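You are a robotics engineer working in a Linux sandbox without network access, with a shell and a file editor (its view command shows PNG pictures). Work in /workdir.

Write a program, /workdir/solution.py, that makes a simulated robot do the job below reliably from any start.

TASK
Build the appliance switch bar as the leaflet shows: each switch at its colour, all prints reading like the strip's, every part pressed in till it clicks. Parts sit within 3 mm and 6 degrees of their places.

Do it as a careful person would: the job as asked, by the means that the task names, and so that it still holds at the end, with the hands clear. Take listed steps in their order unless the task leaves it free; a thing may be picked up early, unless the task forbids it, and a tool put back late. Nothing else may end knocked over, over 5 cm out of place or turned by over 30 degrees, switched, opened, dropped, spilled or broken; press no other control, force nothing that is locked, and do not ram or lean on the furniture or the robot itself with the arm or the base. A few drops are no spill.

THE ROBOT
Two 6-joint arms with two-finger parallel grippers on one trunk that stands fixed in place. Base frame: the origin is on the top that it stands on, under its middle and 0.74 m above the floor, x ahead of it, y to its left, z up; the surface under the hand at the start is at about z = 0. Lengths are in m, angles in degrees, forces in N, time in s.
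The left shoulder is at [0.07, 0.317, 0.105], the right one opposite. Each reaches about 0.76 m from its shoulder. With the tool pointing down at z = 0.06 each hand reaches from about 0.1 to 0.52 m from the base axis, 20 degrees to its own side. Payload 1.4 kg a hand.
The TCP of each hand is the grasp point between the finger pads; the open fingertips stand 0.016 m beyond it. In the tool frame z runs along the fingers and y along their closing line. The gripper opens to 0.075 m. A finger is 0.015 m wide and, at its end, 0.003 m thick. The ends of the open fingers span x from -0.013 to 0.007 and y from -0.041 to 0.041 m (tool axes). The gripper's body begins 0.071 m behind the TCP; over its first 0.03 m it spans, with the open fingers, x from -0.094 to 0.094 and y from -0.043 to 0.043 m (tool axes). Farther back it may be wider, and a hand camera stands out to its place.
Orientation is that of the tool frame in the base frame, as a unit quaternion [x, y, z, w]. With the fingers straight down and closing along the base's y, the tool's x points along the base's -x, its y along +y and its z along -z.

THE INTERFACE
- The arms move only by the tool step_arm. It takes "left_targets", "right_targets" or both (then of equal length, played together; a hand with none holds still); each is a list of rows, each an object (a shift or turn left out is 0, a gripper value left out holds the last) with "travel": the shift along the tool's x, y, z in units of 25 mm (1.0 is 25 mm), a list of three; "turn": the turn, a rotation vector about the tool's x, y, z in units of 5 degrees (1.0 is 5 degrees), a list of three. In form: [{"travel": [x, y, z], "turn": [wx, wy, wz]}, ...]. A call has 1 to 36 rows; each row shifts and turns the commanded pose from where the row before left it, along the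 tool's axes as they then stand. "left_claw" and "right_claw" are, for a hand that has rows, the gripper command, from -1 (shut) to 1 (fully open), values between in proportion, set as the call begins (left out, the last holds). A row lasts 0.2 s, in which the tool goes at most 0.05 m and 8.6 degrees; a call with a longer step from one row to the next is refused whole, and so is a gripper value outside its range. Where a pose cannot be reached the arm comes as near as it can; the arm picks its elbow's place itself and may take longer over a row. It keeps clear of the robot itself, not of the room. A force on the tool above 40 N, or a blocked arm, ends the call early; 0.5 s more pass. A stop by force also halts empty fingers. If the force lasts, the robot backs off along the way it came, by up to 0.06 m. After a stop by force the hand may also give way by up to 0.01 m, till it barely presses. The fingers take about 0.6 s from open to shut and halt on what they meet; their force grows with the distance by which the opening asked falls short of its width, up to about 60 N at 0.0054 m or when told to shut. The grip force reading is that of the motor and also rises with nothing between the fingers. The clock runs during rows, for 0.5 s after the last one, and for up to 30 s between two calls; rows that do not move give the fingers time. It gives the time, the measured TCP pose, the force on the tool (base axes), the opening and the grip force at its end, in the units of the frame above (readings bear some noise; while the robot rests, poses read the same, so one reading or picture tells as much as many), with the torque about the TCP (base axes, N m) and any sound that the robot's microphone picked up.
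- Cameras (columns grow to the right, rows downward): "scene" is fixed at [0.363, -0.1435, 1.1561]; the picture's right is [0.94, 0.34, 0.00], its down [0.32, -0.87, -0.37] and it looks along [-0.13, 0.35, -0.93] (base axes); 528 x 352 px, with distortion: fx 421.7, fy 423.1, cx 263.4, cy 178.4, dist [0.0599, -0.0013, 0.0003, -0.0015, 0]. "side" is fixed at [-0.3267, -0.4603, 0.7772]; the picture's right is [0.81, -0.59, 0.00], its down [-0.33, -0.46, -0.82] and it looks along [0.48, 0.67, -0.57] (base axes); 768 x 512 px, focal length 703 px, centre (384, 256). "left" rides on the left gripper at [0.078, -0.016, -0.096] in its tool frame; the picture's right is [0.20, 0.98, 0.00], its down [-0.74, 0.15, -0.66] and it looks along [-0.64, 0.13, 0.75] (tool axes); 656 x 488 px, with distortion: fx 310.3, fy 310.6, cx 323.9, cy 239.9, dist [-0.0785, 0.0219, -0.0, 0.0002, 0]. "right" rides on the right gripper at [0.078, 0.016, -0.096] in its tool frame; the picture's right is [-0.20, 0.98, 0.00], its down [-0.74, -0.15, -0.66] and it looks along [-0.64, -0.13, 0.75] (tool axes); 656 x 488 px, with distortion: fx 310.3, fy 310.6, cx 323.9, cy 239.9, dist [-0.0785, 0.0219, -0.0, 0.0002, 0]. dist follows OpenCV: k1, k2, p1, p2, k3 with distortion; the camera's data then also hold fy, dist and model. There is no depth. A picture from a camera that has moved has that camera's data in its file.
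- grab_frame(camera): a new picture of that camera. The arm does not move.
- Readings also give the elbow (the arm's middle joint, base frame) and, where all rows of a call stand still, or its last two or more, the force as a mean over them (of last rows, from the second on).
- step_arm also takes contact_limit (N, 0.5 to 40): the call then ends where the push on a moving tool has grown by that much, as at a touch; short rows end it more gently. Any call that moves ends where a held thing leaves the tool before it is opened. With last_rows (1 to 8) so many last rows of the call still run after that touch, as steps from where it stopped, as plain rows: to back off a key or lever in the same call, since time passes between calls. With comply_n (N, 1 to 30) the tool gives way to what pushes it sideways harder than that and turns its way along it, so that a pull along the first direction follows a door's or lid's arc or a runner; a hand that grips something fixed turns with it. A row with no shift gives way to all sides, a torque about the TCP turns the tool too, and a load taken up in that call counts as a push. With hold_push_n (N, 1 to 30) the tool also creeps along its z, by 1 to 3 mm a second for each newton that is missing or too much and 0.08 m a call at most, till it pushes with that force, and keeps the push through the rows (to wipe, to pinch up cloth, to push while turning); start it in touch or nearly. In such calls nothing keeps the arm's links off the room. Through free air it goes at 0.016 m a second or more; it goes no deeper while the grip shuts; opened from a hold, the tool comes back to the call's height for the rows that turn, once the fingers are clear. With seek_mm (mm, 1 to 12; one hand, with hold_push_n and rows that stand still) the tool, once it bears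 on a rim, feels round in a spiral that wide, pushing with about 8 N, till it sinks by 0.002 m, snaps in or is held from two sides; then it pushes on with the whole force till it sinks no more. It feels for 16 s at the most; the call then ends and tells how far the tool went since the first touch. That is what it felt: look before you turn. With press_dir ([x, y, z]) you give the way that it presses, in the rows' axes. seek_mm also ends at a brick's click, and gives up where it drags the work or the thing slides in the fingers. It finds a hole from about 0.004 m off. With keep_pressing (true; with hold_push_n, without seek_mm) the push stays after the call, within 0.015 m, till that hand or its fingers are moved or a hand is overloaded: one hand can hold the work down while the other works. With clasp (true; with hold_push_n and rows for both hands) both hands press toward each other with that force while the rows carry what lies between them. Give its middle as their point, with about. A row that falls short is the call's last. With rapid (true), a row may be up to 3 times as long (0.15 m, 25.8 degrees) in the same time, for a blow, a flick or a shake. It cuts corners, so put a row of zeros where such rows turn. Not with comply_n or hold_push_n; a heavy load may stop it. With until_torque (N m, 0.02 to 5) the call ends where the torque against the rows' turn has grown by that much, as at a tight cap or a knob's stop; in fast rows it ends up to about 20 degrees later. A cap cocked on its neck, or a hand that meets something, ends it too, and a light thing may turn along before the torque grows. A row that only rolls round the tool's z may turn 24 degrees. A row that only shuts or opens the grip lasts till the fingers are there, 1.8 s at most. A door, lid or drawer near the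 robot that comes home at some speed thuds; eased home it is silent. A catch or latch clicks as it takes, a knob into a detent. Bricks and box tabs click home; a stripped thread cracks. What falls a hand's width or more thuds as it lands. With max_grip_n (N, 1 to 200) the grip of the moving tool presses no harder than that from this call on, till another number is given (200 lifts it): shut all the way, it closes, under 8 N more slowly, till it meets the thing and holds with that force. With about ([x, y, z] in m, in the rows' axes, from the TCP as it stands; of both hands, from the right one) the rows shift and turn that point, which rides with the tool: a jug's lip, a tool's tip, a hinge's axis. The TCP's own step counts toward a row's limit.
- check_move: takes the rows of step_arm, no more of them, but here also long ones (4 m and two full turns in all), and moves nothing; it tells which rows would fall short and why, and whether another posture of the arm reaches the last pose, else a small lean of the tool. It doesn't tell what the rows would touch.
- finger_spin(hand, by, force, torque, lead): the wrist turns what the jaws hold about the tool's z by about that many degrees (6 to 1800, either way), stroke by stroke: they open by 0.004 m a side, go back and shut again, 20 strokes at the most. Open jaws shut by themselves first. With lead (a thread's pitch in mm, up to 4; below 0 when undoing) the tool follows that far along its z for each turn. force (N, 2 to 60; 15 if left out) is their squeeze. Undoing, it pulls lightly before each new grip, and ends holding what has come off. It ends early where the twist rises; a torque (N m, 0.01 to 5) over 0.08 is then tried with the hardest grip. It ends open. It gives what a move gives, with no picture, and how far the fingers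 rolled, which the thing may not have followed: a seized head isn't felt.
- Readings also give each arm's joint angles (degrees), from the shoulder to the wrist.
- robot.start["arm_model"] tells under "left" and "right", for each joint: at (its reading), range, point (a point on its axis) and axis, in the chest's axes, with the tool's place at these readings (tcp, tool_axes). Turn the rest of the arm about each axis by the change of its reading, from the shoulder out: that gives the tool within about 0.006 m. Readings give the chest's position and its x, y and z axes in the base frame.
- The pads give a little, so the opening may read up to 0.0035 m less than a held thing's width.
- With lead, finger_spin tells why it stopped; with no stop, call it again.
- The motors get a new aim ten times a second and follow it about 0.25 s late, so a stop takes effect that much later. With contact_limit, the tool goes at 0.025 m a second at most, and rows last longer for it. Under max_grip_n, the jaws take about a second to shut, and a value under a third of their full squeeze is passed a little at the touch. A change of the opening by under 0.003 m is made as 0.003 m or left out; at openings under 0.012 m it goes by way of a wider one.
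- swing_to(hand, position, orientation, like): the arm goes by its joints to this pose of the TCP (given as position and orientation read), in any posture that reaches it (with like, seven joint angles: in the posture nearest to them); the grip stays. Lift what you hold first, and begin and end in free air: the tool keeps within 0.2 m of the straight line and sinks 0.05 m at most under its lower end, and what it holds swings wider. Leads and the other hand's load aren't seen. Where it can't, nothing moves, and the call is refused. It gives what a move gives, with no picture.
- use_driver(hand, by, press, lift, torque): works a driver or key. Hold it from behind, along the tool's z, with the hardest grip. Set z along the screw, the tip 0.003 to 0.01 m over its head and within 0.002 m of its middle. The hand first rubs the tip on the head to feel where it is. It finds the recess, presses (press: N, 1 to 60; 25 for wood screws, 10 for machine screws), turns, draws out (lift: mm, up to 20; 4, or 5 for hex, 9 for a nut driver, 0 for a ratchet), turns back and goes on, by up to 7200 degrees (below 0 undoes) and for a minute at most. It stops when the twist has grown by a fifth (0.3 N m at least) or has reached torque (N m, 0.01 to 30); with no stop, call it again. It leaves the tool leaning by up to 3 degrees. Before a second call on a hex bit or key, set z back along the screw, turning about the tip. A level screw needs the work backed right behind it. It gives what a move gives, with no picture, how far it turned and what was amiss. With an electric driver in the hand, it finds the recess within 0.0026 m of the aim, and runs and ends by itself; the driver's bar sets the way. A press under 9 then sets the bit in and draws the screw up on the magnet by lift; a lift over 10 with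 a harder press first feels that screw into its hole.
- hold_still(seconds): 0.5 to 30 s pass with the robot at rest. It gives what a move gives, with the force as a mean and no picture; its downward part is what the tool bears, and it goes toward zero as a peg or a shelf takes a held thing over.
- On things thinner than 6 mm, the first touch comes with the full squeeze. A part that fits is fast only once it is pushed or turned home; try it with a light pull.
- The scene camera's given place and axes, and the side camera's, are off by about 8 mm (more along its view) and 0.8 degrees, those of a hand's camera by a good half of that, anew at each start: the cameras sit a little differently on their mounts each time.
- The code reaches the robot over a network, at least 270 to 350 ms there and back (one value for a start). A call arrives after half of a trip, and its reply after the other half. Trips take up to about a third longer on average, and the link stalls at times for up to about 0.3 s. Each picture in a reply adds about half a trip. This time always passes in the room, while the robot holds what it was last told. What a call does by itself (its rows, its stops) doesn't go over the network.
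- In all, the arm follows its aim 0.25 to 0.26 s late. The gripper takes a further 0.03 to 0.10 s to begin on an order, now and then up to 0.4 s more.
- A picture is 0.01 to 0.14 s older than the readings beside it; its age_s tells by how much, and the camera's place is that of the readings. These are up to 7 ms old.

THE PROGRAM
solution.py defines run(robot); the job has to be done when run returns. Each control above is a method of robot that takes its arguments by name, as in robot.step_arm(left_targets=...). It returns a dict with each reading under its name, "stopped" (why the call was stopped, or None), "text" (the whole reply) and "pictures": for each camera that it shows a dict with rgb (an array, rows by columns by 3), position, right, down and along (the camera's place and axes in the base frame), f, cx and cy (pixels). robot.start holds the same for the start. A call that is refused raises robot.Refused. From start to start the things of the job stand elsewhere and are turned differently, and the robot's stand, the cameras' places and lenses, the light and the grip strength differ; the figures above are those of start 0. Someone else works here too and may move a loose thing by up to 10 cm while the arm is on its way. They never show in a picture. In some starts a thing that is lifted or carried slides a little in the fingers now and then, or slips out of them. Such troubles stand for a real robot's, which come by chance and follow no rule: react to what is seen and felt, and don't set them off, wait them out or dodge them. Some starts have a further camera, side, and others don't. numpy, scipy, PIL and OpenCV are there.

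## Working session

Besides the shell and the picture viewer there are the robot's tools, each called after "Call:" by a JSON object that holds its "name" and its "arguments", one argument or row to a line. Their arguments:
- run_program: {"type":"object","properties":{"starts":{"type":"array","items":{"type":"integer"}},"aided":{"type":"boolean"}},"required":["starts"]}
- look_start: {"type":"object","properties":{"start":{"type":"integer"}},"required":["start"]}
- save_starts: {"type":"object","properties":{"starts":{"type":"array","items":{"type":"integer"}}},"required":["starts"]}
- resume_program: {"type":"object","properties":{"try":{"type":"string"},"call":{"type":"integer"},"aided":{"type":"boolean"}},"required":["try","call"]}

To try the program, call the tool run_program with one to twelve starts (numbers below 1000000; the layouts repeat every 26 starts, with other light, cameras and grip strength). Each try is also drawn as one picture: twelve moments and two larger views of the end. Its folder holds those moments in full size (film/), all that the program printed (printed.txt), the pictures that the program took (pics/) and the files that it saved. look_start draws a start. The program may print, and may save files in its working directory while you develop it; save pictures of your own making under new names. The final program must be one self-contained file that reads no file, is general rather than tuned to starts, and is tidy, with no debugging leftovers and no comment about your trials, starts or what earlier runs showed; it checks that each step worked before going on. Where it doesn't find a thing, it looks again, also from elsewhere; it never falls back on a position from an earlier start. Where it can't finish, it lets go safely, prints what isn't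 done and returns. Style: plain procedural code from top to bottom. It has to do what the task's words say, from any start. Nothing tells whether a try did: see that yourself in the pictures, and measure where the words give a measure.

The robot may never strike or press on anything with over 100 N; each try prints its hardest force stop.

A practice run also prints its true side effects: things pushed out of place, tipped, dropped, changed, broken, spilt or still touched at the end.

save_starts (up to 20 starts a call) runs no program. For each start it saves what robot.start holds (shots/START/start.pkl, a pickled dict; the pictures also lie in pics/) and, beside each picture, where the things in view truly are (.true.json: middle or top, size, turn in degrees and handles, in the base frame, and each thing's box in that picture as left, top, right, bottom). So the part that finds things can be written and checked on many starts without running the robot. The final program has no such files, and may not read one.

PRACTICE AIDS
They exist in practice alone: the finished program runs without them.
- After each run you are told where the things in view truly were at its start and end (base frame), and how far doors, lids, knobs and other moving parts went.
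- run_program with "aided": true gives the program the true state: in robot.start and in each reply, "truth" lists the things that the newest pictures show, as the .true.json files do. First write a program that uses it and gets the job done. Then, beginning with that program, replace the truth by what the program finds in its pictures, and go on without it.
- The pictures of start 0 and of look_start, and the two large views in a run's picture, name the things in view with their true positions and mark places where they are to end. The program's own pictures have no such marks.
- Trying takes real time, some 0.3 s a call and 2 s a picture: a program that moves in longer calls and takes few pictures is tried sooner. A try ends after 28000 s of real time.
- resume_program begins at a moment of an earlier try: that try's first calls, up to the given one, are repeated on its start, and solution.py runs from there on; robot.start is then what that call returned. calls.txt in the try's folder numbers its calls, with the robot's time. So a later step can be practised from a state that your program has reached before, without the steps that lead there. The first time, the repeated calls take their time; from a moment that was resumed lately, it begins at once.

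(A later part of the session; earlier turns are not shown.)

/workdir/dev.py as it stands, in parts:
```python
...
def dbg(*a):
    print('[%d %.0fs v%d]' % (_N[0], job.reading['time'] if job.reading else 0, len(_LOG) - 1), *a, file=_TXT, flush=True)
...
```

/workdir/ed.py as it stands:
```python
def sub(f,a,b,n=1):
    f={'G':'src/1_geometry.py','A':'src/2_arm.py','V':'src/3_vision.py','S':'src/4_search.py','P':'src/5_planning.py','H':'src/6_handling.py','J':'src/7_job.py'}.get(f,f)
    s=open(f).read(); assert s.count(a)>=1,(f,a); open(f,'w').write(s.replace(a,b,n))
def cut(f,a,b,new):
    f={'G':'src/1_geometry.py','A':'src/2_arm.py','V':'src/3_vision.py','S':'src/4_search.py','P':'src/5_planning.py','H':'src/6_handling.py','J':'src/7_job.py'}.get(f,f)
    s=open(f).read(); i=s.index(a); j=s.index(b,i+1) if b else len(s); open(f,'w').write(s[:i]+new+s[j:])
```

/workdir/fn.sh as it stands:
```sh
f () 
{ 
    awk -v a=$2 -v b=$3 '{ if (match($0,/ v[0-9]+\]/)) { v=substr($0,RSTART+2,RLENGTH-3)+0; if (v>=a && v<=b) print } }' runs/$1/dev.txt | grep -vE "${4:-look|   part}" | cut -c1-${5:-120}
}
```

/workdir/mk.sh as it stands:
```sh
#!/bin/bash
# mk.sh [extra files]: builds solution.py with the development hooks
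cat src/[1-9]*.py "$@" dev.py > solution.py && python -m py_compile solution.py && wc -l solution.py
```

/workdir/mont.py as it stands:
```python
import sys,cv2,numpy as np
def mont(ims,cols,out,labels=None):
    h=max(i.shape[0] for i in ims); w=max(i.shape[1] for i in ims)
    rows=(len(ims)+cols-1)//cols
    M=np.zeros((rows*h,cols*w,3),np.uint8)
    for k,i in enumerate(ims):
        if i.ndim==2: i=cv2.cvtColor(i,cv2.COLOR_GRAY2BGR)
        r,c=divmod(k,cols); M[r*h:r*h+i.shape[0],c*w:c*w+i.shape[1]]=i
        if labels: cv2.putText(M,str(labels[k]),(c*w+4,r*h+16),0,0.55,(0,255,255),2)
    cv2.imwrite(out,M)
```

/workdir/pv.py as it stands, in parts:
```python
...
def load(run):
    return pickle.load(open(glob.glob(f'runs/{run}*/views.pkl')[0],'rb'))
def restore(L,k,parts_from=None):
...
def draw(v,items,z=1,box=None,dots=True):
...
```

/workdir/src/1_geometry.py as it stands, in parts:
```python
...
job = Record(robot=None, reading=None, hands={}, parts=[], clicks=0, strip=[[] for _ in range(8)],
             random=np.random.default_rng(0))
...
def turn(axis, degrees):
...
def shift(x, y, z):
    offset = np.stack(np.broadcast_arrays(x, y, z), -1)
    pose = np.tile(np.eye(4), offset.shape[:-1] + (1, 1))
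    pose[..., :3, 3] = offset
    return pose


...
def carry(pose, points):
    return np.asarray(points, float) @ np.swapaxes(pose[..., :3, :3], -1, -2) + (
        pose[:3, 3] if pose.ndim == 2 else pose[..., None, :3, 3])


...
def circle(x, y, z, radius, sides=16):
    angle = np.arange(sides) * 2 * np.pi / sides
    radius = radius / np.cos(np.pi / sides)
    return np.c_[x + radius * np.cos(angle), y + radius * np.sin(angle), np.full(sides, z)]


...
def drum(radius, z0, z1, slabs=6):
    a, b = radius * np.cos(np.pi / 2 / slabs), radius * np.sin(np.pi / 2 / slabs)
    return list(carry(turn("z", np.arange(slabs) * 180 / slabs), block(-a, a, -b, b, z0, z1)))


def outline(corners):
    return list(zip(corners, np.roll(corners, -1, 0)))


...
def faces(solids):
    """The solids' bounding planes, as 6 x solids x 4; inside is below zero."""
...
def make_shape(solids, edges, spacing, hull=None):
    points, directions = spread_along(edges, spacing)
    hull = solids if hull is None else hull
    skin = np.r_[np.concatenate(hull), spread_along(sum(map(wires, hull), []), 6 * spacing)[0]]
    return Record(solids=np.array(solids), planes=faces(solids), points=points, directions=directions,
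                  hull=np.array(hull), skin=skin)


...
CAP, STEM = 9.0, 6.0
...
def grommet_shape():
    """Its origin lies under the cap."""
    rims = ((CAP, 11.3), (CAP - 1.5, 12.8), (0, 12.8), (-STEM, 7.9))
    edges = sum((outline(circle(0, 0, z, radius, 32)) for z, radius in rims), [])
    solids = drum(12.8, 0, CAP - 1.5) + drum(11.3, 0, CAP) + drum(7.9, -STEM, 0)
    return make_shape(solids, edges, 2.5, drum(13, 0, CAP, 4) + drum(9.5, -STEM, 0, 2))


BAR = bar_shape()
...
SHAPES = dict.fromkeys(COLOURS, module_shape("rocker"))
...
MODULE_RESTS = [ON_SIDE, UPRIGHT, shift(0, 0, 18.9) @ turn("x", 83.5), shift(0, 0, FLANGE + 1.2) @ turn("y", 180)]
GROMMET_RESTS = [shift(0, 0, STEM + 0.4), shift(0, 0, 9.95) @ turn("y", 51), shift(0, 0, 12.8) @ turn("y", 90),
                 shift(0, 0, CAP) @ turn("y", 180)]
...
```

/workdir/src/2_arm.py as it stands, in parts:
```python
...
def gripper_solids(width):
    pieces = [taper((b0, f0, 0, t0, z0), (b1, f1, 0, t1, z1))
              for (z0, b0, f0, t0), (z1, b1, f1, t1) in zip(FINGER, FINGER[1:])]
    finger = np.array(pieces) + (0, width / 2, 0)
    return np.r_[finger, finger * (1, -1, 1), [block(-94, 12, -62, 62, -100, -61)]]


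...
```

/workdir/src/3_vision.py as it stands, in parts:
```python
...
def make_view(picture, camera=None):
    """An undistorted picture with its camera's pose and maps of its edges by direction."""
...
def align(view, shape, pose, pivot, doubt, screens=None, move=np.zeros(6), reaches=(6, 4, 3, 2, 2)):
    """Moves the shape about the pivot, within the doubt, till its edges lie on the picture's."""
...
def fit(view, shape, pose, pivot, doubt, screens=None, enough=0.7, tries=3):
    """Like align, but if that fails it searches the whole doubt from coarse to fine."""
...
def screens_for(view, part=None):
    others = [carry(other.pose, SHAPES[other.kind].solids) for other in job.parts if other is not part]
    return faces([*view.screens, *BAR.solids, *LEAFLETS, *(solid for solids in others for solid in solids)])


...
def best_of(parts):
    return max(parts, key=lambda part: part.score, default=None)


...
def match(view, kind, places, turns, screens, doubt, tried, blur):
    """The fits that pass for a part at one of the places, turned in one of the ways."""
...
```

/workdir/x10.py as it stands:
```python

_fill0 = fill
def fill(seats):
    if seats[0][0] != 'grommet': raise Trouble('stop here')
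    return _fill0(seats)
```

Call:
{"name": "run_program", "arguments": {
  "starts": [71,37,39],
  "aided": true
}}

```text
start 71: the program ran to its end; ended at 191 s after 104 calls; force stops 0; side effects: none; picture: runs/033_start71/film.png
truly, at the start (base frame, m): cable grommet middle [0.169, 0.238, 0.008], turned 169.0 degrees; cable grommet middle [0.286, 0.03, 0.008], turned -85.0 degrees; grid frame middle [0.42, 0.465, 0.017], turned -90.0 degrees; red oven switch module middle [0.343, -0.048, 0.012], turned -95.0 degrees; blue fridge switch module middle [0.206, 0.314, 0.012], turned 167.0 degrees; green washer switch module middle [0.28, 0.702, 0.012], turned -45.0 degrees; yellow hood switch module middle [0.039, 0.613, 0.012], turned 172.0 degrees; fuse module middle [0.236, 0.532, 0.012], turned 59.0 degrees; fuse module middle [0.135, 0.621, 0.012], turned -3.0 degrees; fuse module middle [0.255, 0.109, 0.012], turned -18.0 degrees; fuse module middle [0.306, 0.563, 0.012], turned 75.0 degrees; clip-on face plate middle [0.42, 0.155, 0.017], turned -90.0 degrees; red tap valve middle [0.415, -0.25, 0.035], turned -90.0 degrees; cross handle middle [0.33, -0.265, 0.007], turned -100.0 degrees; blue tap valve middle [0.415, -0.18, 0.035], turned -90.0 degrees; spout bush middle [0.33, -0.175, 0.011], turned -90.0 degrees
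truly, at the end (base frame, m): cable grommet middle [0.285, 0.25, 0.024], turned 155.0 degrees; cable grommet middle [0.285, 0.37, 0.024], turned -42.0 degrees; grid frame middle [0.42, 0.465, 0.017], turned -90.0 degrees; red oven switch module middle [0.343, -0.048, 0.012], turned -95.0 degrees; blue fridge switch module middle [0.206, 0.314, 0.012], turned 167.0 degrees; green washer switch module middle [0.28, 0.702, 0.012], turned -45.0 degrees; yellow hood switch module middle [0.039, 0.613, 0.012], turned 172.0 degrees; fuse module middle [0.236, 0.532, 0.012], turned 59.0 degrees; fuse module middle [0.135, 0.621, 0.012], turned -3.0 degrees; fuse module middle [0.255, 0.109, 0.012], turned -18.0 degrees; fuse module middle [0.306, 0.563, 0.012], turned 75.0 degrees; clip-on face plate middle [0.42, 0.155, 0.017], turned -90.0 degrees; pillar base ring middle [0.245, -0.275, 0.004], turned -90.0 degrees; cross handle middle [0.33, -0.265, 0.007], turned -100.0 degrees; blue index button middle [0.245, -0.2, 0.008], turned -90.0 degrees; spout bush middle [0.33, -0.175, 0.011], turned -90.0 degrees
Not done, as stop here: grid frame, switches, fuses, face plate.

start 37: the program ran to its end; ended at 258 s after 135 calls; force stops 0; side effects: none; picture: runs/033_start37/film.png
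truly, at the start (base frame, m): cable grommet middle [0.351, -0.124, 0.008], turned -108.0 degrees; cable grommet middle [0.321, -0.008, 0.008], turned -79.0 degrees; grid frame middle [0.42, 0.465, 0.017], turned -90.0 degrees; red oven switch module middle [0.219, 0.095, 0.012], turned -127.0 degrees; blue fridge switch module middle [0.31, 0.601, 0.012], turned 63.0 degrees; green washer switch module middle [0.365, 0.47, 0.012], turned -128.0 degrees; yellow hood switch module middle [0.036, 0.628, 0.012], turned -68.0 degrees; fuse module middle [0.391, 0.702, 0.012], turned 146.0 degrees; fuse module middle [0.088, 0.546, 0.012], turned -8.0 degrees; fuse module middle [0.203, -0.067, 0.012], turned -92.0 degrees; fuse module middle [0.131, 0.387, 0.012], turned -63.0 degrees; clip-on face plate middle [0.42, 0.155, 0.017], turned -90.0 degrees; red tap valve middle [0.415, -0.25, 0.035], turned -90.0 degrees; cross handle middle [0.33, -0.265, 0.007], turned -100.0 degrees; blue tap valve middle [0.415, -0.18, 0.035], turned -90.0 degrees; spout bush middle [0.33, -0.175, 0.011], turned -90.0 degrees
truly, at the end (base frame, m): cable grommet middle [0.285, 0.37, 0.024], turned -65.0 degrees; cable grommet middle [0.285, 0.25, 0.024], turned -37.0 degrees; grid frame middle [0.42, 0.465, 0.017], turned -90.0 degrees; red oven switch module middle [0.219, 0.095, 0.012], turned -127.0 degrees; blue fridge switch module middle [0.31, 0.601, 0.012], turned 63.0 degrees; green washer switch module middle [0.365, 0.47, 0.012], turned -128.0 degrees; yellow hood switch module middle [0.036, 0.628, 0.012], turned -68.0 degrees; fuse module middle [0.391, 0.702, 0.012], turned 146.0 degrees; fuse module middle [0.088, 0.546, 0.012], turned -8.0 degrees; fuse module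 middle [0.203, -0.067, 0.012], turned -92.0 degrees; fuse module middle [0.131, 0.387, 0.012], turned -63.0 degrees; clip-on face plate middle [0.42, 0.155, 0.017], turned -90.0 degrees; pillar base ring middle [0.245, -0.275, 0.004], turned -90.0 degrees; cross handle middle [0.33, -0.265, 0.007], turned -100.0 degrees; blue index button middle [0.245, -0.2, 0.008], turned -90.0 degrees; spout bush middle [0.33, -0.175, 0.011], turned -90.0 degrees
Not done, as stop here: grid frame, switches, fuses, face plate.

start 39: the program ran to its end; ended at 219 s after 110 calls; force stops 0; side effects: none; picture: runs/033_start39/film.png
truly, at the start (base frame, m): cable grommet middle [0.246, -0.063, 0.008], turned 52.0 degrees; cable grommet middle [0.337, 0.002, 0.008], turned -151.0 degrees; grid frame middle [0.42, 0.465, 0.017], turned -90.0 degrees; red oven switch module middle [0.202, 0.155, 0.012], turned 113.0 degrees; blue fridge switch module middle [0.288, 0.535, 0.012], turned 135.0 degrees; green washer switch module middle [0.359, 0.493, 0.012], turned -13.0 degrees; yellow hood switch module middle [0.229, 0.73, 0.012], turned -177.0 degrees; fuse module middle [0.105, 0.556, 0.012], turned -6.0 degrees; fuse module middle [0.372, 0.646, 0.012], turned -80.0 degrees; fuse module middle [0.29, 0.063, 0.012], turned -107.0 degrees; fuse module middle [0.165, 0.319, 0.012], turned -41.0 degrees; clip-on face plate middle [0.42, 0.155, 0.017], turned -90.0 degrees; red tap valve middle [0.415, -0.25, 0.035], turned -90.0 degrees; cross handle middle [0.33, -0.265, 0.007], turned -100.0 degrees; blue tap valve middle [0.415, -0.18, 0.035], turned -90.0 degrees; spout bush middle [0.33, -0.175, 0.011], turned -90.0 degrees
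truly, at the end (base frame, m): cable grommet middle [0.285, 0.37, 0.024], turned 110.0 degrees; cable grommet middle [0.285, 0.25, 0.024], turned -106.0 degrees; grid frame middle [0.42, 0.465, 0.017], turned -90.0 degrees; red oven switch module middle [0.202, 0.155, 0.012], turned 113.0 degrees; blue fridge switch module middle [0.288, 0.535, 0.012], turned 135.0 degrees; green washer switch module middle [0.359, 0.493, 0.012], turned -13.0 degrees; fuse module middle [0.105, 0.556, 0.012], turned -6.0 degrees; fuse module middle [0.372, 0.646, 0.012], turned -80.0 degrees; fuse module middle [0.29, 0.063, 0.012], turned -107.0 degrees; fuse module middle [0.165, 0.319, 0.012], turned -41.0 degrees; clip-on face plate middle [0.42, 0.155, 0.017], turned -90.0 degrees; pillar base ring middle [0.245, -0.275, 0.004], turned -90.0 degrees; cross handle middle [0.33, -0.265, 0.007], turned -100.0 degrees; blue index button middle [0.245, -0.2, 0.008], turned -90.0 degrees; spout bush middle [0.33, -0.175, 0.011], turned -90.0 degrees; red tap valve middle [0.415, -0.25, 0.035], turned -90.0 degrees
Not done, as stop here: grid frame, switches, fuses, face plate.
```

```bash
cd /workdir; export OMP_NUM_THREADS=1; . ./fn.sh; cat > g1.py <<'EOF'
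from pv import *
import re
def tobar(c): return np.array([310-c[1]*1000,c[0]*1000-285,c[2]*1000])
for run in sys.argv[1:]:
    L=load(run); print(run)
    for k,e in enumerate(L):
        h=e['hand']
        if h.held is not None and h.held.kind=='grommet' and e['truth']:
            bel=carry(e['tool']@h.grip,(0,0,2)); T=min(([t for t in e['truth'] if 'grommet' in t['name']]),key=lambda t:norm(tobar(t['centre'])-bel),default=None)
            if T: print(' ',k,'believed',bel.round(1),'true-bel',(tobar(T['centre'])-bel).round(1),'in tool',(e['tool'][:3,:3].T@(tobar(T['centre'])-bel)).round(1),'tilt',T['tilt'],e['placed'])
EOF
python g1.py 033_start71 033_start37 033_start39; for s in 71 37 39; do grep -E "enter|real" runs/033_start$s/dev.txt | cut -c1-90; done
```

```text
033_start71
  17 believed [  72.6 -116.8   25.8] true-bel [-0.6  0.8 -0.8] in tool [-0.8  0.4  0.9] tilt 0 True
  18 believed [62.1 -4.5 68.1] true-bel [-0.1  0.5 -1.1] in tool [-0.3  0.1  1.2] tilt 1 True
  19 believed [62.1 -4.5 68.1] true-bel [-0.1  0.5 -1.1] in tool [-0.3  0.1  1.2] tilt 1 True
  20 believed [59.4 -0.1 35.2] true-bel [-0.4  1.1 -1.2] in tool [-0.9  0.4  1.3] tilt 1 True
  22 believed [280.3   0.7  25.8] true-bel [ 0.7  0.3 -0.8] in tool [-0.4 -0.3  0.9] tilt 0 False
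  23 believed [-57.9  -5.2  67.7] true-bel [-0.1  1.2 -1.7] in tool [-0.7  0.1  1.9] tilt 0 True
  24 believed [-57.9  -5.1  67.7] true-bel [-0.1  1.1 -1.7] in tool [-0.6  0.1  1.9] tilt 0 True
  25 believed [-60.2  -0.1  35.6] true-bel [ 0.2  1.1 -1.6] in tool [-0.6 -0.2  1.8] tilt 1 True
033_start37
  20 believed [319.2  34.8  24.3] true-bel [-0.2  1.2 -2.3] in tool [-0.   1.   2.4] tilt 0 False
  21 believed [60.4 -6.8 67.9] true-bel [-0.4  0.8 -1.9] in tool [-0.3  0.4  2. ] tilt 0 True
  22 believed [60.4 -6.8 67.8] true-bel [-0.4  0.8 -1.8] in tool [-0.3  0.4  2. ] tilt 0 True
  23 believed [60.   0.1 34.1] true-bel [ 0.   0.9 -1.1] in tool [-0.5 -0.   1.3] tilt 1 True
  25 believed [432.4  63.2  22.6] true-bel [ 2.6  2.8 -0.6] in tool [-3.2  0.2  2.2] tilt 6 False
  26 believed [-58.7 -10.   68.8] true-bel [-0.3  1.  -0.8] in tool [-0.5  0.3  1.1] tilt 6 True
  27 believed [-58.7 -10.   68.8] true-bel [-0.3  1.  -0.8] in tool [-0.5  0.3  1.2] tilt 6 True
  28 believed [-60.6   0.9  34.9] true-bel [-0.4  1.1 -0.9] in tool [-0.6  0.4  1.3] tilt 6 True
  29 believed [-60.6   0.3  34.8] true-bel [-0.4  0.7 -0.8] in tool [-0.3  0.4  1. ] tilt 6 True
  30 believed [-60.    0.5  34.5] true-bel [ 0.   0.5 -0.5] in tool [-0.2 -0.   0.7] tilt 6 True
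033_start39
  17 believed [306.9  50.3  24.3] true-bel [ 0.1 -0.3 -2.3] in tool [ 0.4 -0.3  2.3] tilt 1 False
  18 believed [61.2 -3.7 68.1] true-bel [-0.2  0.7 -1.1] in tool [-0.5  0.2  1.2] tilt 0 True
  19 believed [61.2 -3.7 68.1] true-bel [-0.2  0.7 -1.1] in tool [-0.6  0.2  1.2] tilt 0 True
  20 believed [59.3  0.9 35.2] true-bel [-0.3  1.1 -1.2] in tool [-0.9  0.3  1.3] tilt 0 True
  21 believed [59.9  0.5 35.2] true-bel [ 0.1  0.5 -1.2] in tool [-0.3 -0.1  1.2] tilt 0 True
  23 believed [373.8 -42.1  26.2] true-bel [-0.8  2.1 -2.2] in tool [0.3 2.2 2.2] tilt 1 False
  24 believed [-59.2  -7.1  68. ] true-bel [ 0.2  1.1 -1. ] in tool [-0.7 -0.2  1.3] tilt 0 True
  25 believed [-59.2  -7.   68. ] true-bel [ 0.2  1.  -1. ] in tool [-0.7 -0.2  1.3] tilt 0 True
  26 believed [-60.2   0.5  34.8] true-bel [ 0.2  0.5 -0.8] in tool [-0.3 -0.2  0.9] tilt 0 True
[71 128s v20]    enter -1 reached 2.4 [-0.4 -0.4] [-0.5, -0.4, 3.1]
[94 169s v25]    enter -1 reached 1.9 [-0.1 -0.3] [-0.2, -0.1, 4.9]
[104 191s v25] real time 119 cpu 18 mem 212
[82 155s v23]    enter -1 reached 2.1 [-1.  -0.7] [0.4, -0.2, 3.7]
[112 208s v30]    enter -1 reached 3.0 [-0.7 -1.1] [1.2, 0.4, 4.4]
[135 257s v32] real time 149 cpu 20 mem 229
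[75 148s v21]    enter -1 reached 2.0 [ 0.2 -1.4] [-1.1, 1.9, 2.9]
[100 196s v26]    enter -1 reached 2.3 [ 0.7 -0.8] [-1.6, -0.7, 3.1]
[110 219s v26] real time 125 cpu 14 mem 222
```

```bash
cd /workdir; export OMP_NUM_THREADS=1; cat > g2.py <<'EOF'
from pv import *
import re,os
rows=[]
for d in sorted(glob.glob('runs/02[2-9]*')+glob.glob('runs/03*')):
    if not os.path.exists(d+'/views.pkl'): continue
    L=None; g=False
    for l in open(d+'/dev.txt'):
        if 'PLACE' in l: g='grommet' in l and 'True' in l
        m=re.match(r'\[\d+ \d+s v(\d+)\] +enter -1 reached (\S+) \[ *(\S+) +(\S+?) *\]',l)
        if g and m:
            L=L or pickle.load(open(d+'/views.pkl','rb')); e=L[int(m[1])]; P=e['tool']@e['hand'].grip
            b=carry(P,(0,0,-6))[:2]; b[0]-=60*np.sign(b[0]); dr=np.array([float(m[3]),float(m[4])]); view=(P[:3,3]-e['camera'][:3,3]); 
            rows.append((float(m[2]),*b,*dr,np.degrees(np.arctan2(view[1],view[0]))))
R=np.array(rows); bl=R[:,0]>4.5
print(len(R),bl.sum()); print('blocked: reached, believed xy, drift xy, view dir'); print(R[bl].round(1))
print('ok mean',R[~bl].mean(0),'sd',R[~bl].std(0)); E=R[~bl][:,1:3]+R[~bl][:,3:5]; print('ok end mean',E.mean(0),E.std(0),np.percentile(E,[3,97],axis=0)); print(np.histogram(R[:,5],np.arange(-180,181,30))[0])
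EOF
python g2.py
```

```text
101 15
blocked: reached, believed xy, drift xy, view dir
[[   5.4    0.4   -0.4    0.4    0.6   99.6]
 [   6.2   -1.1    1.5   -0.5    0.   100. ]
 [   6.7    1.7    0.6    2.7    0.3   99.6]
 [   6.7    0.3    0.9    0.4    2.    99.7]
 [   5.2    1.5   -0.2    0.3    0.5   98.5]
 [   5.1   -0.9    0.8   -0.    -0.1   99.3]
 [   6.5   -0.6    0.3   -2.3   -1.5   29.9]
 [   6.3    0.     0.1    2.3    1.3   98.8]
 [   6.5   -0.4    0.5   -0.7    1.2   97.3]
 [   4.9   -0.3   -0.    -0.4   -0.2   97.3]
 [   6.2    0.3    0.6   -0.6    2.  -170. ]
 [   8.8    0.2   -0.5   -0.4    1.7   99.8]
 [   5.6   -1.2   -0.6   -0.3    0.9  100.1]
 [   8.1    0.8   -0.2   -0.1    1.6   99.5]
 [   5.9   -0.3    0.     1.     2.6  102.3]]
ok mean [ 2.05 -0.07  0.02  0.   -0.38 85.69] sd [ 0.59  0.39  0.46  0.46  0.59 51.19]
ok end mean [-0.07 -0.36] [0.48 0.47] [[-1.02 -1.31]
 [ 0.8   0.54]]
[ 4  0  0  0  0  0  4  2  2 89  0  0]
```

```bash
cd /workdir; export OMP_NUM_THREADS=1; cat > g3.py <<'EOF'
from pv import *
import re,os
def tobar(c): return np.array([310-c[1]*1000,c[0]*1000-285,c[2]*1000])
def gs(r,r2):
    rims = ((CAP, r2), (CAP - 1.5, r), (0, r), (-STEM, 7.9))
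    edges = sum((outline(circle(0, 0, z, radius, 32)) for z, radius in rims), [])
    return make_shape(drum(r, 0, CAP - 1.5) + drum(r2, 0, CAP) + drum(7.9, -STEM, 0), edges, 2.5, drum(13, 0, CAP, 4) + drum(9.5, -STEM, 0, 2))
V=[(12.8,11.3),(12.9,11.4),(13.0,11.5),(13.1,11.6)]; S=[gs(*v) for v in V]; out={'held':[],'bench':[]}
for d in sorted(glob.glob('runs/03[013]*')):
    if not os.path.exists(d+'/views.pkl'): continue
    L=pickle.load(open(d+'/views.pkl','rb'))
    for k,e in enumerate(L[:45]):
        if not(e['truth'] and e['placed']): continue
        v=restore(L,k); h=v.hand
        for p in job.parts:
            if p.kind!='grommet' or p.fitted: continue
            pose=v.tool@h.grip if p is h.held else p.pose
            if p is not h.held and norm(pose[:3,3]-v.camera[:3,3])>190 or p is h.held and abs(pose[1,3])>15: continue
            T=min(([t for t in e['truth'] if 'grommet' in t['name']]),key=lambda t:norm(tobar(t['centre'])-pose[:3,3]),default=None)
            if not T or norm(tobar(T['centre'])-pose[:3,3])>6 or T['tilt']>8: continue
            row=[]
            for s in S:
                r=align(v,s,pose,v.tool@shift(0,0,10) if p is h.held else pose,(1.2,.7,1.2,1,1,1) if p is h.held else (2.5,2.5,1.3,1,1,4),screens_for(v,p)); err=tobar(T['centre'])-carry(r.pose,(0,0,1.5)); ray=r.pose[:3,3]-v.camera[:3,3]
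                row.append([*err,err@ray/norm(ray),r.score])
            out['held' if p is h.held else 'bench'].append(row)
for n,R in out.items():
    R=np.array(R); print(n,len(R))
    for v,m,s in zip(V,R.mean(0),R.std(0)): print(' ',v,'mean xyz,ray,score',m,'sd',s)
EOF
python g3.py
```

```text
Traceback (most recent call last):
  File "/workdir/g3.py", line 13, in <module>
    if not(e['truth'] and e['placed']): continue
           ~^^^^^^^^^
KeyError: 'truth'
```

```bash
cd /workdir; export OMP_NUM_THREADS=1; sed -i "s/if not(e\['truth'\]/if not(e.get('truth')/" g3.py; python g3.py
```

```text
held 68
  (12.8, 11.3) mean xyz,ray,score [-0.2   0.63 -0.49  0.81  0.71] sd [0.26 0.37 0.38 0.48 0.11]
  (12.9, 11.4) mean xyz,ray,score [-0.2   0.43 -0.32  0.55  0.71] sd [0.26 0.39 0.39 0.5  0.11]
  (13.0, 11.5) mean xyz,ray,score [-0.23  0.29 -0.2   0.37  0.7 ] sd [0.26 0.42 0.43 0.56 0.11]
  (13.1, 11.6) mean xyz,ray,score [-0.23  0.22 -0.12  0.27  0.67] sd [0.28 0.47 0.46 0.62 0.11]
bench 18
  (12.8, 11.3) mean xyz,ray,score [-0.29  0.65 -0.86  1.09  0.63] sd [0.47 0.59 1.04 1.06 0.27]
  (12.9, 11.4) mean xyz,ray,score [-0.28  0.47 -0.54  0.7   0.63] sd [0.43 0.6  1.11 1.16 0.27]
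  (13.0, 11.5) mean xyz,ray,score [-0.25  0.29 -0.27  0.36  0.65] sd [0.45 0.62 1.2  1.23 0.28]
  (13.1, 11.6) mean xyz,ray,score [-0.21  0.19 -0.25  0.28  0.65] sd [0.44 0.63 1.21 1.22 0.27]
```

```bash
cd /workdir; export OMP_NUM_THREADS=1; cat > _e.py <<'EOF'
from ed import *
sub('G','rims = ((CAP, 11.3), (CAP - 1.5, 12.8), (0, 12.8), (-STEM, 7.9))','rims = ((CAP, 11.5), (CAP - 1.5, 13), (0, 13), (-STEM, 7.9))')
sub('G','drum(12.8, 0, CAP - 1.5) + drum(11.3, 0, CAP)','drum(13, 0, CAP - 1.5) + drum(11.5, 0, CAP)')
sub('G','shift(0, 0, 9.95) @ turn("y", 51), shift(0, 0, 12.8) @ turn("y", 90)','shift(0, 0, 10.1) @ turn("y", 51), shift(0, 0, 13) @ turn("y", 90)')
EOF
python _e.py; cat > x11.py <<'EOF'

_line0, _lower0 = line_up, lower
def line_up(hand, pose, tip):
    a = job.random.uniform(0, 6.28) + hand.stand[0, 3]; dbg('OFFSET', np.cos(a) * 2.3, np.sin(a) * 2.3)
    return _line0(hand, shift(60 * np.sign(pose[0, 3]) + 2.3 * np.cos(a), 2.3 * np.sin(a), pose[2, 3]) @ shift(*-pose[:3, 3]) @ pose, tip)
def lower(hand, seat, depth, feel): return _lower0(hand, seat, depth, True)
EOF
./mk.sh x10.py x11.py
```

```text
1900 solution.py
```

Call:
{"name": "run_program", "arguments": {
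  "starts": [71,37,39,52],
  "aided": true
}}

```text
start 71: the program ran to its end; ended at 165 s after 93 calls; force stops 0; side effects: none; picture: runs/034_start71/film.png
truly, at the start (base frame, m): cable grommet middle [0.169, 0.238, 0.008], turned 169.0 degrees; cable grommet middle [0.286, 0.03, 0.008], turned -85.0 degrees; grid frame middle [0.42, 0.465, 0.017], turned -90.0 degrees; red oven switch module middle [0.343, -0.048, 0.012], turned -95.0 degrees; blue fridge switch module middle [0.206, 0.314, 0.012], turned 167.0 degrees; green washer switch module middle [0.28, 0.702, 0.012], turned -45.0 degrees; yellow hood switch module middle [0.039, 0.613, 0.012], turned 172.0 degrees; fuse module middle [0.236, 0.532, 0.012], turned 59.0 degrees; fuse module middle [0.135, 0.621, 0.012], turned -3.0 degrees; fuse module middle [0.255, 0.109, 0.012], turned -18.0 degrees; fuse module middle [0.306, 0.563, 0.012], turned 75.0 degrees; clip-on face plate middle [0.42, 0.155, 0.017], turned -90.0 degrees; red tap valve middle [0.415, -0.25, 0.035], turned -90.0 degrees; cross handle middle [0.33, -0.265, 0.007], turned -100.0 degrees; blue tap valve middle [0.415, -0.18, 0.035], turned -90.0 degrees; spout bush middle [0.33, -0.175, 0.011], turned -90.0 degrees
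truly, at the end (base frame, m): cable grommet middle [0.285, 0.25, 0.024], turned 154.0 degrees; cable grommet middle [0.285, 0.37, 0.024], turned -43.0 degrees; grid frame middle [0.42, 0.465, 0.017], turned -90.0 degrees; red oven switch module middle [0.343, -0.048, 0.012], turned -95.0 degrees; blue fridge switch module middle [0.206, 0.314, 0.012], turned 167.0 degrees; green washer switch module middle [0.28, 0.702, 0.012], turned -45.0 degrees; yellow hood switch module middle [0.039, 0.613, 0.012], turned 172.0 degrees; fuse module middle [0.236, 0.532, 0.012], turned 59.0 degrees; fuse module middle [0.135, 0.621, 0.012], turned -3.0 degrees; fuse module middle [0.255, 0.109, 0.012], turned -18.0 degrees; fuse module middle [0.306, 0.563, 0.012], turned 75.0 degrees; clip-on face plate middle [0.42, 0.155, 0.017], turned -90.0 degrees; pillar base ring middle [0.245, -0.275, 0.004], turned -90.0 degrees; cross handle middle [0.33, -0.265, 0.007], turned -100.0 degrees; blue index button middle [0.245, -0.2, 0.008], turned -90.0 degrees; spout bush middle [0.33, -0.175, 0.011], turned -90.0 degrees
Not done, as stop here: grid frame, switches, fuses, face plate.

start 37: the program ran to its end; ended at 354 s after 171 calls; force stops 0; side effects: none; picture: runs/034_start37/film.png
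truly, at the start (base frame, m): cable grommet middle [0.351, -0.124, 0.008], turned -108.0 degrees; cable grommet middle [0.321, -0.008, 0.008], turned -79.0 degrees; grid frame middle [0.42, 0.465, 0.017], turned -90.0 degrees; red oven switch module middle [0.219, 0.095, 0.012], turned -127.0 degrees; blue fridge switch module middle [0.31, 0.601, 0.012], turned 63.0 degrees; green washer switch module middle [0.365, 0.47, 0.012], turned -128.0 degrees; yellow hood switch module middle [0.036, 0.628, 0.012], turned -68.0 degrees; fuse module middle [0.391, 0.702, 0.012], turned 146.0 degrees; fuse module middle [0.088, 0.546, 0.012], turned -8.0 degrees; fuse module middle [0.203, -0.067, 0.012], turned -92.0 degrees; fuse module middle [0.131, 0.387, 0.012], turned -63.0 degrees; clip-on face plate middle [0.42, 0.155, 0.017], turned -90.0 degrees; red tap valve middle [0.415, -0.25, 0.035], turned -90.0 degrees; cross handle middle [0.33, -0.265, 0.007], turned -100.0 degrees; blue tap valve middle [0.415, -0.18, 0.035], turned -90.0 degrees; spout bush middle [0.33, -0.175, 0.011], turned -90.0 degrees
truly, at the end (base frame, m): cable grommet middle [0.285, 0.37, 0.024], turned 26.0 degrees; cable grommet middle [0.285, 0.25, 0.024], turned -36.0 degrees; grid frame middle [0.42, 0.465, 0.017], turned -90.0 degrees; red oven switch module middle [0.219, 0.095, 0.012], turned -127.0 degrees; blue fridge switch module middle [0.31, 0.601, 0.012], turned 63.0 degrees; green washer switch module middle [0.365, 0.47, 0.012], turned -128.0 degrees; yellow hood switch module middle [0.036, 0.628, 0.012], turned -68.0 degrees; fuse module middle [0.391, 0.702, 0.012], turned 146.0 degrees; fuse module middle [0.088, 0.546, 0.012], turned -8.0 degrees; fuse module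 middle [0.203, -0.067, 0.012], turned -92.0 degrees; fuse module middle [0.131, 0.387, 0.012], turned -63.0 degrees; clip-on face plate middle [0.42, 0.155, 0.017], turned -90.0 degrees; pillar base ring middle [0.245, -0.275, 0.004], turned -90.0 degrees; cross handle middle [0.33, -0.265, 0.007], turned -100.0 degrees; blue index button middle [0.245, -0.2, 0.008], turned -90.0 degrees; spout bush middle [0.33, -0.175, 0.011], turned -90.0 degrees
Not done, as stop here: grid frame, switches, fuses, face plate.

start 39: the program ran to its end; ended at 299 s after 134 calls; force stops 0; side effects: none; picture: runs/034_start39/film.png
truly, at the start (base frame, m): cable grommet middle [0.246, -0.063, 0.008], turned 52.0 degrees; cable grommet middle [0.337, 0.002, 0.008], turned -151.0 degrees; grid frame middle [0.42, 0.465, 0.017], turned -90.0 degrees; red oven switch module middle [0.202, 0.155, 0.012], turned 113.0 degrees; blue fridge switch module middle [0.288, 0.535, 0.012], turned 135.0 degrees; green washer switch module middle [0.359, 0.493, 0.012], turned -13.0 degrees; yellow hood switch module middle [0.229, 0.73, 0.012], turned -177.0 degrees; fuse module middle [0.105, 0.556, 0.012], turned -6.0 degrees; fuse module middle [0.372, 0.646, 0.012], turned -80.0 degrees; fuse module middle [0.29, 0.063, 0.012], turned -107.0 degrees; fuse module middle [0.165, 0.319, 0.012], turned -41.0 degrees; clip-on face plate middle [0.42, 0.155, 0.017], turned -90.0 degrees; red tap valve middle [0.415, -0.25, 0.035], turned -90.0 degrees; cross handle middle [0.33, -0.265, 0.007], turned -100.0 degrees; blue tap valve middle [0.415, -0.18, 0.035], turned -90.0 degrees; spout bush middle [0.33, -0.175, 0.011], turned -90.0 degrees
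truly, at the end (base frame, m): cable grommet middle [0.285, 0.37, 0.024], turned 108.0 degrees; cable grommet middle [0.285, 0.25, 0.024], turned -105.0 degrees; grid frame middle [0.42, 0.465, 0.017], turned -90.0 degrees; red oven switch module middle [0.202, 0.155, 0.012], turned 113.0 degrees; blue fridge switch module middle [0.288, 0.535, 0.012], turned 135.0 degrees; green washer switch module middle [0.359, 0.493, 0.012], turned -13.0 degrees; fuse module middle [0.105, 0.556, 0.012], turned -6.0 degrees; fuse module middle [0.372, 0.646, 0.012], turned -80.0 degrees; fuse module middle [0.29, 0.063, 0.012], turned -107.0 degrees; fuse module middle [0.165, 0.319, 0.012], turned -41.0 degrees; clip-on face plate middle [0.42, 0.155, 0.017], turned -90.0 degrees; pillar base ring middle [0.245, -0.275, 0.004], turned -90.0 degrees; cross handle middle [0.33, -0.265, 0.007], turned -100.0 degrees; blue index button middle [0.245, -0.2, 0.008], turned -90.0 degrees; spout bush middle [0.33, -0.175, 0.011], turned -90.0 degrees; red tap valve middle [0.415, -0.25, 0.035], turned -90.0 degrees
Not done, as stop here: grid frame, switches, fuses, face plate.

start 52: the program ran to its end; ended at 368 s after 178 calls; force stops 0; side effects: none; picture: runs/034_start52/film.png
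truly, at the start (base frame, m): cable grommet middle [0.185, 0.033, 0.008], turned 79.0 degrees; cable grommet middle [0.432, -0.024, 0.008], turned 90.0 degrees; grid frame middle [0.42, 0.465, 0.017], turned -90.0 degrees; red oven switch module middle [0.191, 0.104, 0.012], turned -147.0 degrees; blue fridge switch module middle [0.323, 0.581, 0.012], turned 138.0 degrees; green washer switch module middle [0.203, 0.317, 0.012], turned 142.0 degrees; yellow hood switch module middle [0.181, 0.491, 0.012], turned 23.0 degrees; fuse module middle [0.257, 0.553, 0.012], turned -120.0 degrees; fuse module middle [0.4, 0.696, 0.012], turned 71.0 degrees; fuse module middle [0.306, -0.003, 0.012], turned 74.0 degrees; fuse module middle [0.442, 0.626, 0.012], turned -115.0 degrees; clip-on face plate middle [0.42, 0.155, 0.017], turned -90.0 degrees; red tap valve middle [0.415, -0.25, 0.035], turned -90.0 degrees; cross handle middle [0.33, -0.265, 0.007], turned -100.0 degrees; blue tap valve middle [0.415, -0.18, 0.035], turned -90.0 degrees; spout bush middle [0.33, -0.175, 0.011], turned -90.0 degrees
truly, at the end (base frame, m): cable grommet middle [0.285, 0.37, 0.024], turned 164.0 degrees; cable grommet middle [0.285, 0.25, 0.024], turned 135.0 degrees; grid frame middle [0.42, 0.465, 0.017], turned -90.0 degrees; red oven switch module middle [0.191, 0.104, 0.012], turned -147.0 degrees; blue fridge switch module middle [0.323, 0.581, 0.012], turned 138.0 degrees; green washer switch module middle [0.203, 0.317, 0.012], turned 142.0 degrees; yellow hood switch module middle [0.181, 0.491, 0.012], turned 23.0 degrees; fuse module middle [0.257, 0.553, 0.012], turned -120.0 degrees; fuse module middle [0.4, 0.696, 0.012], turned 71.0 degrees; fuse module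 middle [0.306, -0.003, 0.012], turned 74.0 degrees; fuse module middle [0.442, 0.626, 0.012], turned -115.0 degrees; clip-on face plate middle [0.42, 0.155, 0.017], turned -90.0 degrees; pillar base ring middle [0.245, -0.275, 0.004], turned -90.0 degrees; cross handle middle [0.33, -0.265, 0.007], turned -100.0 degrees; blue index button middle [0.245, -0.2, 0.008], turned -90.0 degrees; spout bush middle [0.33, -0.175, 0.011], turned -90.0 degrees
Not done, as stop here: grid frame, switches, fuses, face plate.
```

```bash
cd /workdir; for s in 71 37 39 52; do echo == $s; grep -E "OFFSET|enter|SEEK|BLOCK|REPLY|FITTED g|TROUBLE|SEATED|PRESS" runs/034_start$s/dev.txt | cut -c1-200 | sed 's/REPLY step_arm None//'; done
```

```text
== 71
[51 90s v12] OFFSET -2.137377904916159 0.8494796593069252
[58 99s v15]    enter -1 reached 3.7 [ 1.2 -0.2] [-0.5, -0.3, 2.1]
[62 105s v15]    | ['heard: snap'] ['heard', 'truth']
[63 109s v15]   FITTED grommet 1 of 1
[77 134s v18] OFFSET 1.2439328444565114 1.934588090132453
[83 143s v20]    enter -1 reached 3.8 [-0.6 -1.1] [0.9, 0.8, 4.7]
[86 147s v20]    | ['heard: snap'] ['heard', 'truth']
[87 151s v20]   FITTED grommet 2 of 2
== 37
[78 129s v22] OFFSET 0.2723811249005744 2.283814467682937
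[84 139s v24]    enter -1 reached 1.3 [ 0.2 -1.8] [-1.6, 0.6, 2.3]
[88 145s v24]    | ['heard: snap'] ['heard', 'truth']
[89 150s v24]   FITTED grommet 1 of 1
[105 181s v27] OFFSET -1.7693652545240914 1.4694715363296071
[110 189s v29]    enter -1 reached 5.9 [-0.2  0.9] [0.0, 0.2, 3.9]
[111 189s v29]    | ['the left tool went since the first touch: [0.0002, 0.0007, -0.0004]'] ['the left tool went since the first touch', 'truth']
[111 206s v29]    SEEK reached 4.9 [0.4 1.1] [1.5, -0.5, 7.1]
[111 206s v29]    BLOCKED
[113 209s v29] OFFSET 0.32755346627072823 2.276556330674475
[119 217s v31]    enter -1 reached 5.5 [-0.5  1.4] [0.9, 0.1, 3.0]
[120 217s v31]    | ['the left tool went since the first touch: [0.0005, 0.0005, -0.0003]'] ['the left tool went since the first touch', 'truth']
[120 235s v31]    SEEK reached 4.9 [0.1 2. ] [-0.1, -0.3, 7.1]
[120 235s v31]    BLOCKED
[122 238s v31] OFFSET -1.8670171753042897 1.343222567975535
[131 249s v34]    enter -1 reached 5.6 [-0.1  1.8] [0.4, -0.4, 4.6]
[132 249s v34]    | ['the left tool went since the first touch: [0.0004, 0.0005, -0.0004]'] ['the left tool went since the first touch', 'truth']
[132 267s v34]    SEEK reached 4.9 [1.1 1.9] [1.1, 0.0, 8.6]
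[132 267s v34]    BLOCKED
[134 270s v34] TROUBLE the part did not go in
[139 278s v35] OFFSET -0.24776650176403264 -2.286615787709779
[145 287s v37]    enter -1 reached 5.6 [-0.2 -0.1] [-0.5, -0.4, 6.3]
[146 287s v37]    | ['the left tool went since the first touch: [0.0023, -0.0013, -0.0045]'] ['the left tool went since the first touch', 'truth']
[146 304s v37]    SEEK reached 0.9 [2.7 2.1] [1.7, 0.1, 6.5]
[153 318s v37]   FITTED grommet 1 of 2
[156 323s v38]   SEATED grommet 1 0.87 [ 0.6 -0.1  0.9 -0.1 -0.4  0. ]
[156 323s v38] PRESS grommet 0
[166 341s v39]    | ['heard: snap'] ['heard', 'truth']
== 39
[68 133s v19] OFFSET 0.14820332815148263 -2.295220201532921
[73 142s v21]    enter -1 reached 5.0 [-0.4 -1. ] [-0.1, -0.7, 6.1]
[74 142s v21]    | ['the left tool went since the first touch: [0.0005, -0.0002, 0.0]'] ['the left tool went since the first touch', 'truth']
[74 159s v21]    SEEK reached 4.9 [ 0.9 -1.2] [1.5, -0.5, 6.9]
[74 159s v21]    BLOCKED
[76 162s v21] OFFSET -1.660913247553844 -1.5910270846532255
[82 169s v24]    enter -1 reached 1.0 [1.2 2.3] [0.8, 0.4, 1.8]
[86 176s v24]    | ['heard: snap'] ['heard', 'truth']
[87 181s v24]   FITTED grommet 1 of 1
[101 208s v27] OFFSET -2.06982420662389 -1.0029096438233025
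[105 215s v29]    enter -1 reached 5.4 [ 0. -0.] [0.0, -0.3, 5.2]
[106 215s v29]    | ['the left tool went since the first touch: [0.0004, 0.0005, -0.0004]'] ['the left tool went since the first touch', 'truth']
[106 232s v29]    SEEK reached 5.0 [0.5 0.2] [2.1, 1.2, 7.5]
[106 232s v29]    BLOCKED
[108 235s v29] OFFSET -0.4624580837689181 2.2530274123402894
[115 245s v31]    enter -1 reached 5.9 [-0.5  0.9] [-0.1, 0.4, 6.3]
[116 245s v31]    | ['the left tool went since the first touch: [-0.0001, 0.0006, -0.0008]'] ['the left tool went since the first touch', 'truth']
[116 262s v31]    SEEK reached 4.5 [-1.6  0.2] [-2.1, -0.1, 8.3]
[116 262s v31]    BLOCKED
[118 266s v31] OFFSET 1.0807391136461826 -2.0302716488773767
[123 273s v33]    enter -1 reached 3.6 [-0.2  1.8] [1.3, -0.3, 1.9]
[127 279s v33]    | ['heard: snap'] ['heard', 'truth']
[128 284s v33]   FITTED grommet 2 of 2
== 52
[62 117s v17] TROUBLE the part has left the fingers
[80 148s v22] OFFSET 0.7979557460853979 2.1571431633735614
[87 160s v24]    enter -1 reached 4.1 [-0.5 -0.9] [-2.9, -0.1, 3.3]
[88 160s v24]    | ['heard: snap'] ['heard', 'truth']
[89 164s v24]   FITTED grommet 1 of 1
[102 190s v27] OFFSET -1.1469594626250137 1.9936107922799122
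[109 201s v29]    enter -1 reached 5.2 [-0.2  1. ] [-0.6, -0.1, 4.9]
[110 201s v29]    | ['the left tool went since the first touch: [-0.0025, -0.0005, -0.0034]'] ['the left tool went since the first touch', 'truth']
[110 218s v29]    SEEK reached 1.2 [-0.2 -1.6] [-4.3, -0.8, 8.3]
[116 230s v29]   FITTED grommet 1 of 2
[119 235s v30]   SEATED grommet 1 0.47 [-0.1 -0.1  0.1  0.1  0.2 -0. ]
[119 235s v30] PRESS grommet 0
[134 269s v31] PRESS grommet 0
[147 296s v32] TROUBLE the part did not click
[159 316s v35] OFFSET -1.5185698655747775 -1.727410073887553
[165 325s v38]    enter -1 reached 4.6 [0.8 1. ] [0.9, 0.2, 4.8]
[166 325s v38]    | ['the left tool went since the first touch: [0.0008, -0.0002, -0.0015]'] ['the left tool went since the first touch', 'truth']
[166 342s v38]    SEEK reached 3.1 [-0.1  0.7] [1.3, -2.0, 5.7]
[171 349s v38]    | ['heard: snap'] ['heard', 'truth']
[172 354s v38]   FITTED grommet 2 of 2
```

```bash
cd /workdir; export OMP_NUM_THREADS=1; cat > g4.py <<'EOF'
from pv import *
import json
ims=[]
for n in ('104','114','162'):
    p=json.load(open(f'runs/032_start71/pics/{n}_left.json')); p['rgb']=cv2.imread(f'runs/032_start71/pics/{n}_left.png')[:,:,::-1]
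    v=make_view(p); v.camera=inv(shift(285,310,0)@turn('z',-90))@v.camera
    mount=shift(78,-16,-96.8); mount[:3,:3]=Rotation.from_matrix(np.transpose([(0.2025,0.9793,0),(-0.7387,0.153,-0.6565),(-0.643,0.133,0.7543)])).as_matrix()
    tool=v.camera@inv(mount); scr=faces(carry(tool,gripper_solids(24.6)))
    rs=[fit(v,BAR,np.eye(4),tool,(6,6,6,2,2,2),scr,0.95,4) for _ in range(4)]
    for r in rs: print(n,'%.2f'%r.score,r.count,(inv(r.pose)@tool)[:3,3],np.sqrt(np.diag(inv(r.knowledge))))
    r=best_of(rs); v.camera=inv(r.pose)@v.camera; tool=v.camera@inv(mount)
    g=shift(*carry(tool,(1.3,0,16)))@shift(0,0,-3); g=fit(v,SHAPES['grommet'],g,g,(3,3,3,1,1,1),faces(carry(tool,gripper_solids(24.6))),0.95); print('  grommet',g.pose[:3,3],g.score)
    ims.append(draw(v,[(BAR,np.eye(4)),(SHAPES['grommet'],g.pose)],2,(60,0,656,300)))
mont(ims[:2],1,'v/a.png')
EOF
python g4.py
```

```text
104 0.93 760 [61.04 -8.09 86.39] [0.09 0.12 0.11 0.06 0.07 0.03]
104 0.93 760 [61.03 -8.09 86.39] [0.09 0.12 0.11 0.06 0.07 0.03]
104 0.93 760 [61.04 -8.09 86.39] [0.09 0.12 0.11 0.06 0.07 0.03]
104 0.93 760 [61.04 -8.09 86.39] [0.09 0.12 0.11 0.06 0.07 0.03]
  grommet [63.   -5.15 65.47] 0.8656716417910447
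114 0.93 581 [62.33 -2.03 52.32] [0.05 0.1  0.09 0.06 0.08 0.03]
114 0.93 581 [62.33 -2.03 52.32] [0.05 0.1  0.09 0.06 0.08 0.03]
114 0.93 581 [62.33 -2.03 52.32] [0.05 0.1  0.09 0.06 0.08 0.03]
114 0.93 581 [62.33 -2.03 52.32] [0.05 0.1  0.09 0.06 0.08 0.03]
  grommet [64.48  0.83 31.74] 0.6818181818181818
162 0.93 587 [61.14 -2.67 52.75] [0.05 0.1  0.09 0.05 0.08 0.03]
162 0.93 587 [61.14 -2.67 52.75] [0.05 0.1  0.09 0.05 0.08 0.03]
162 0.93 587 [61.14 -2.67 52.75] [0.05 0.1  0.09 0.05 0.08 0.03]
162 0.92 587 [61.14 -2.67 52.75] [0.05 0.1  0.09 0.05 0.08 0.03]
  grommet [63.13  0.35 32.21] 0.6666666666666666
```

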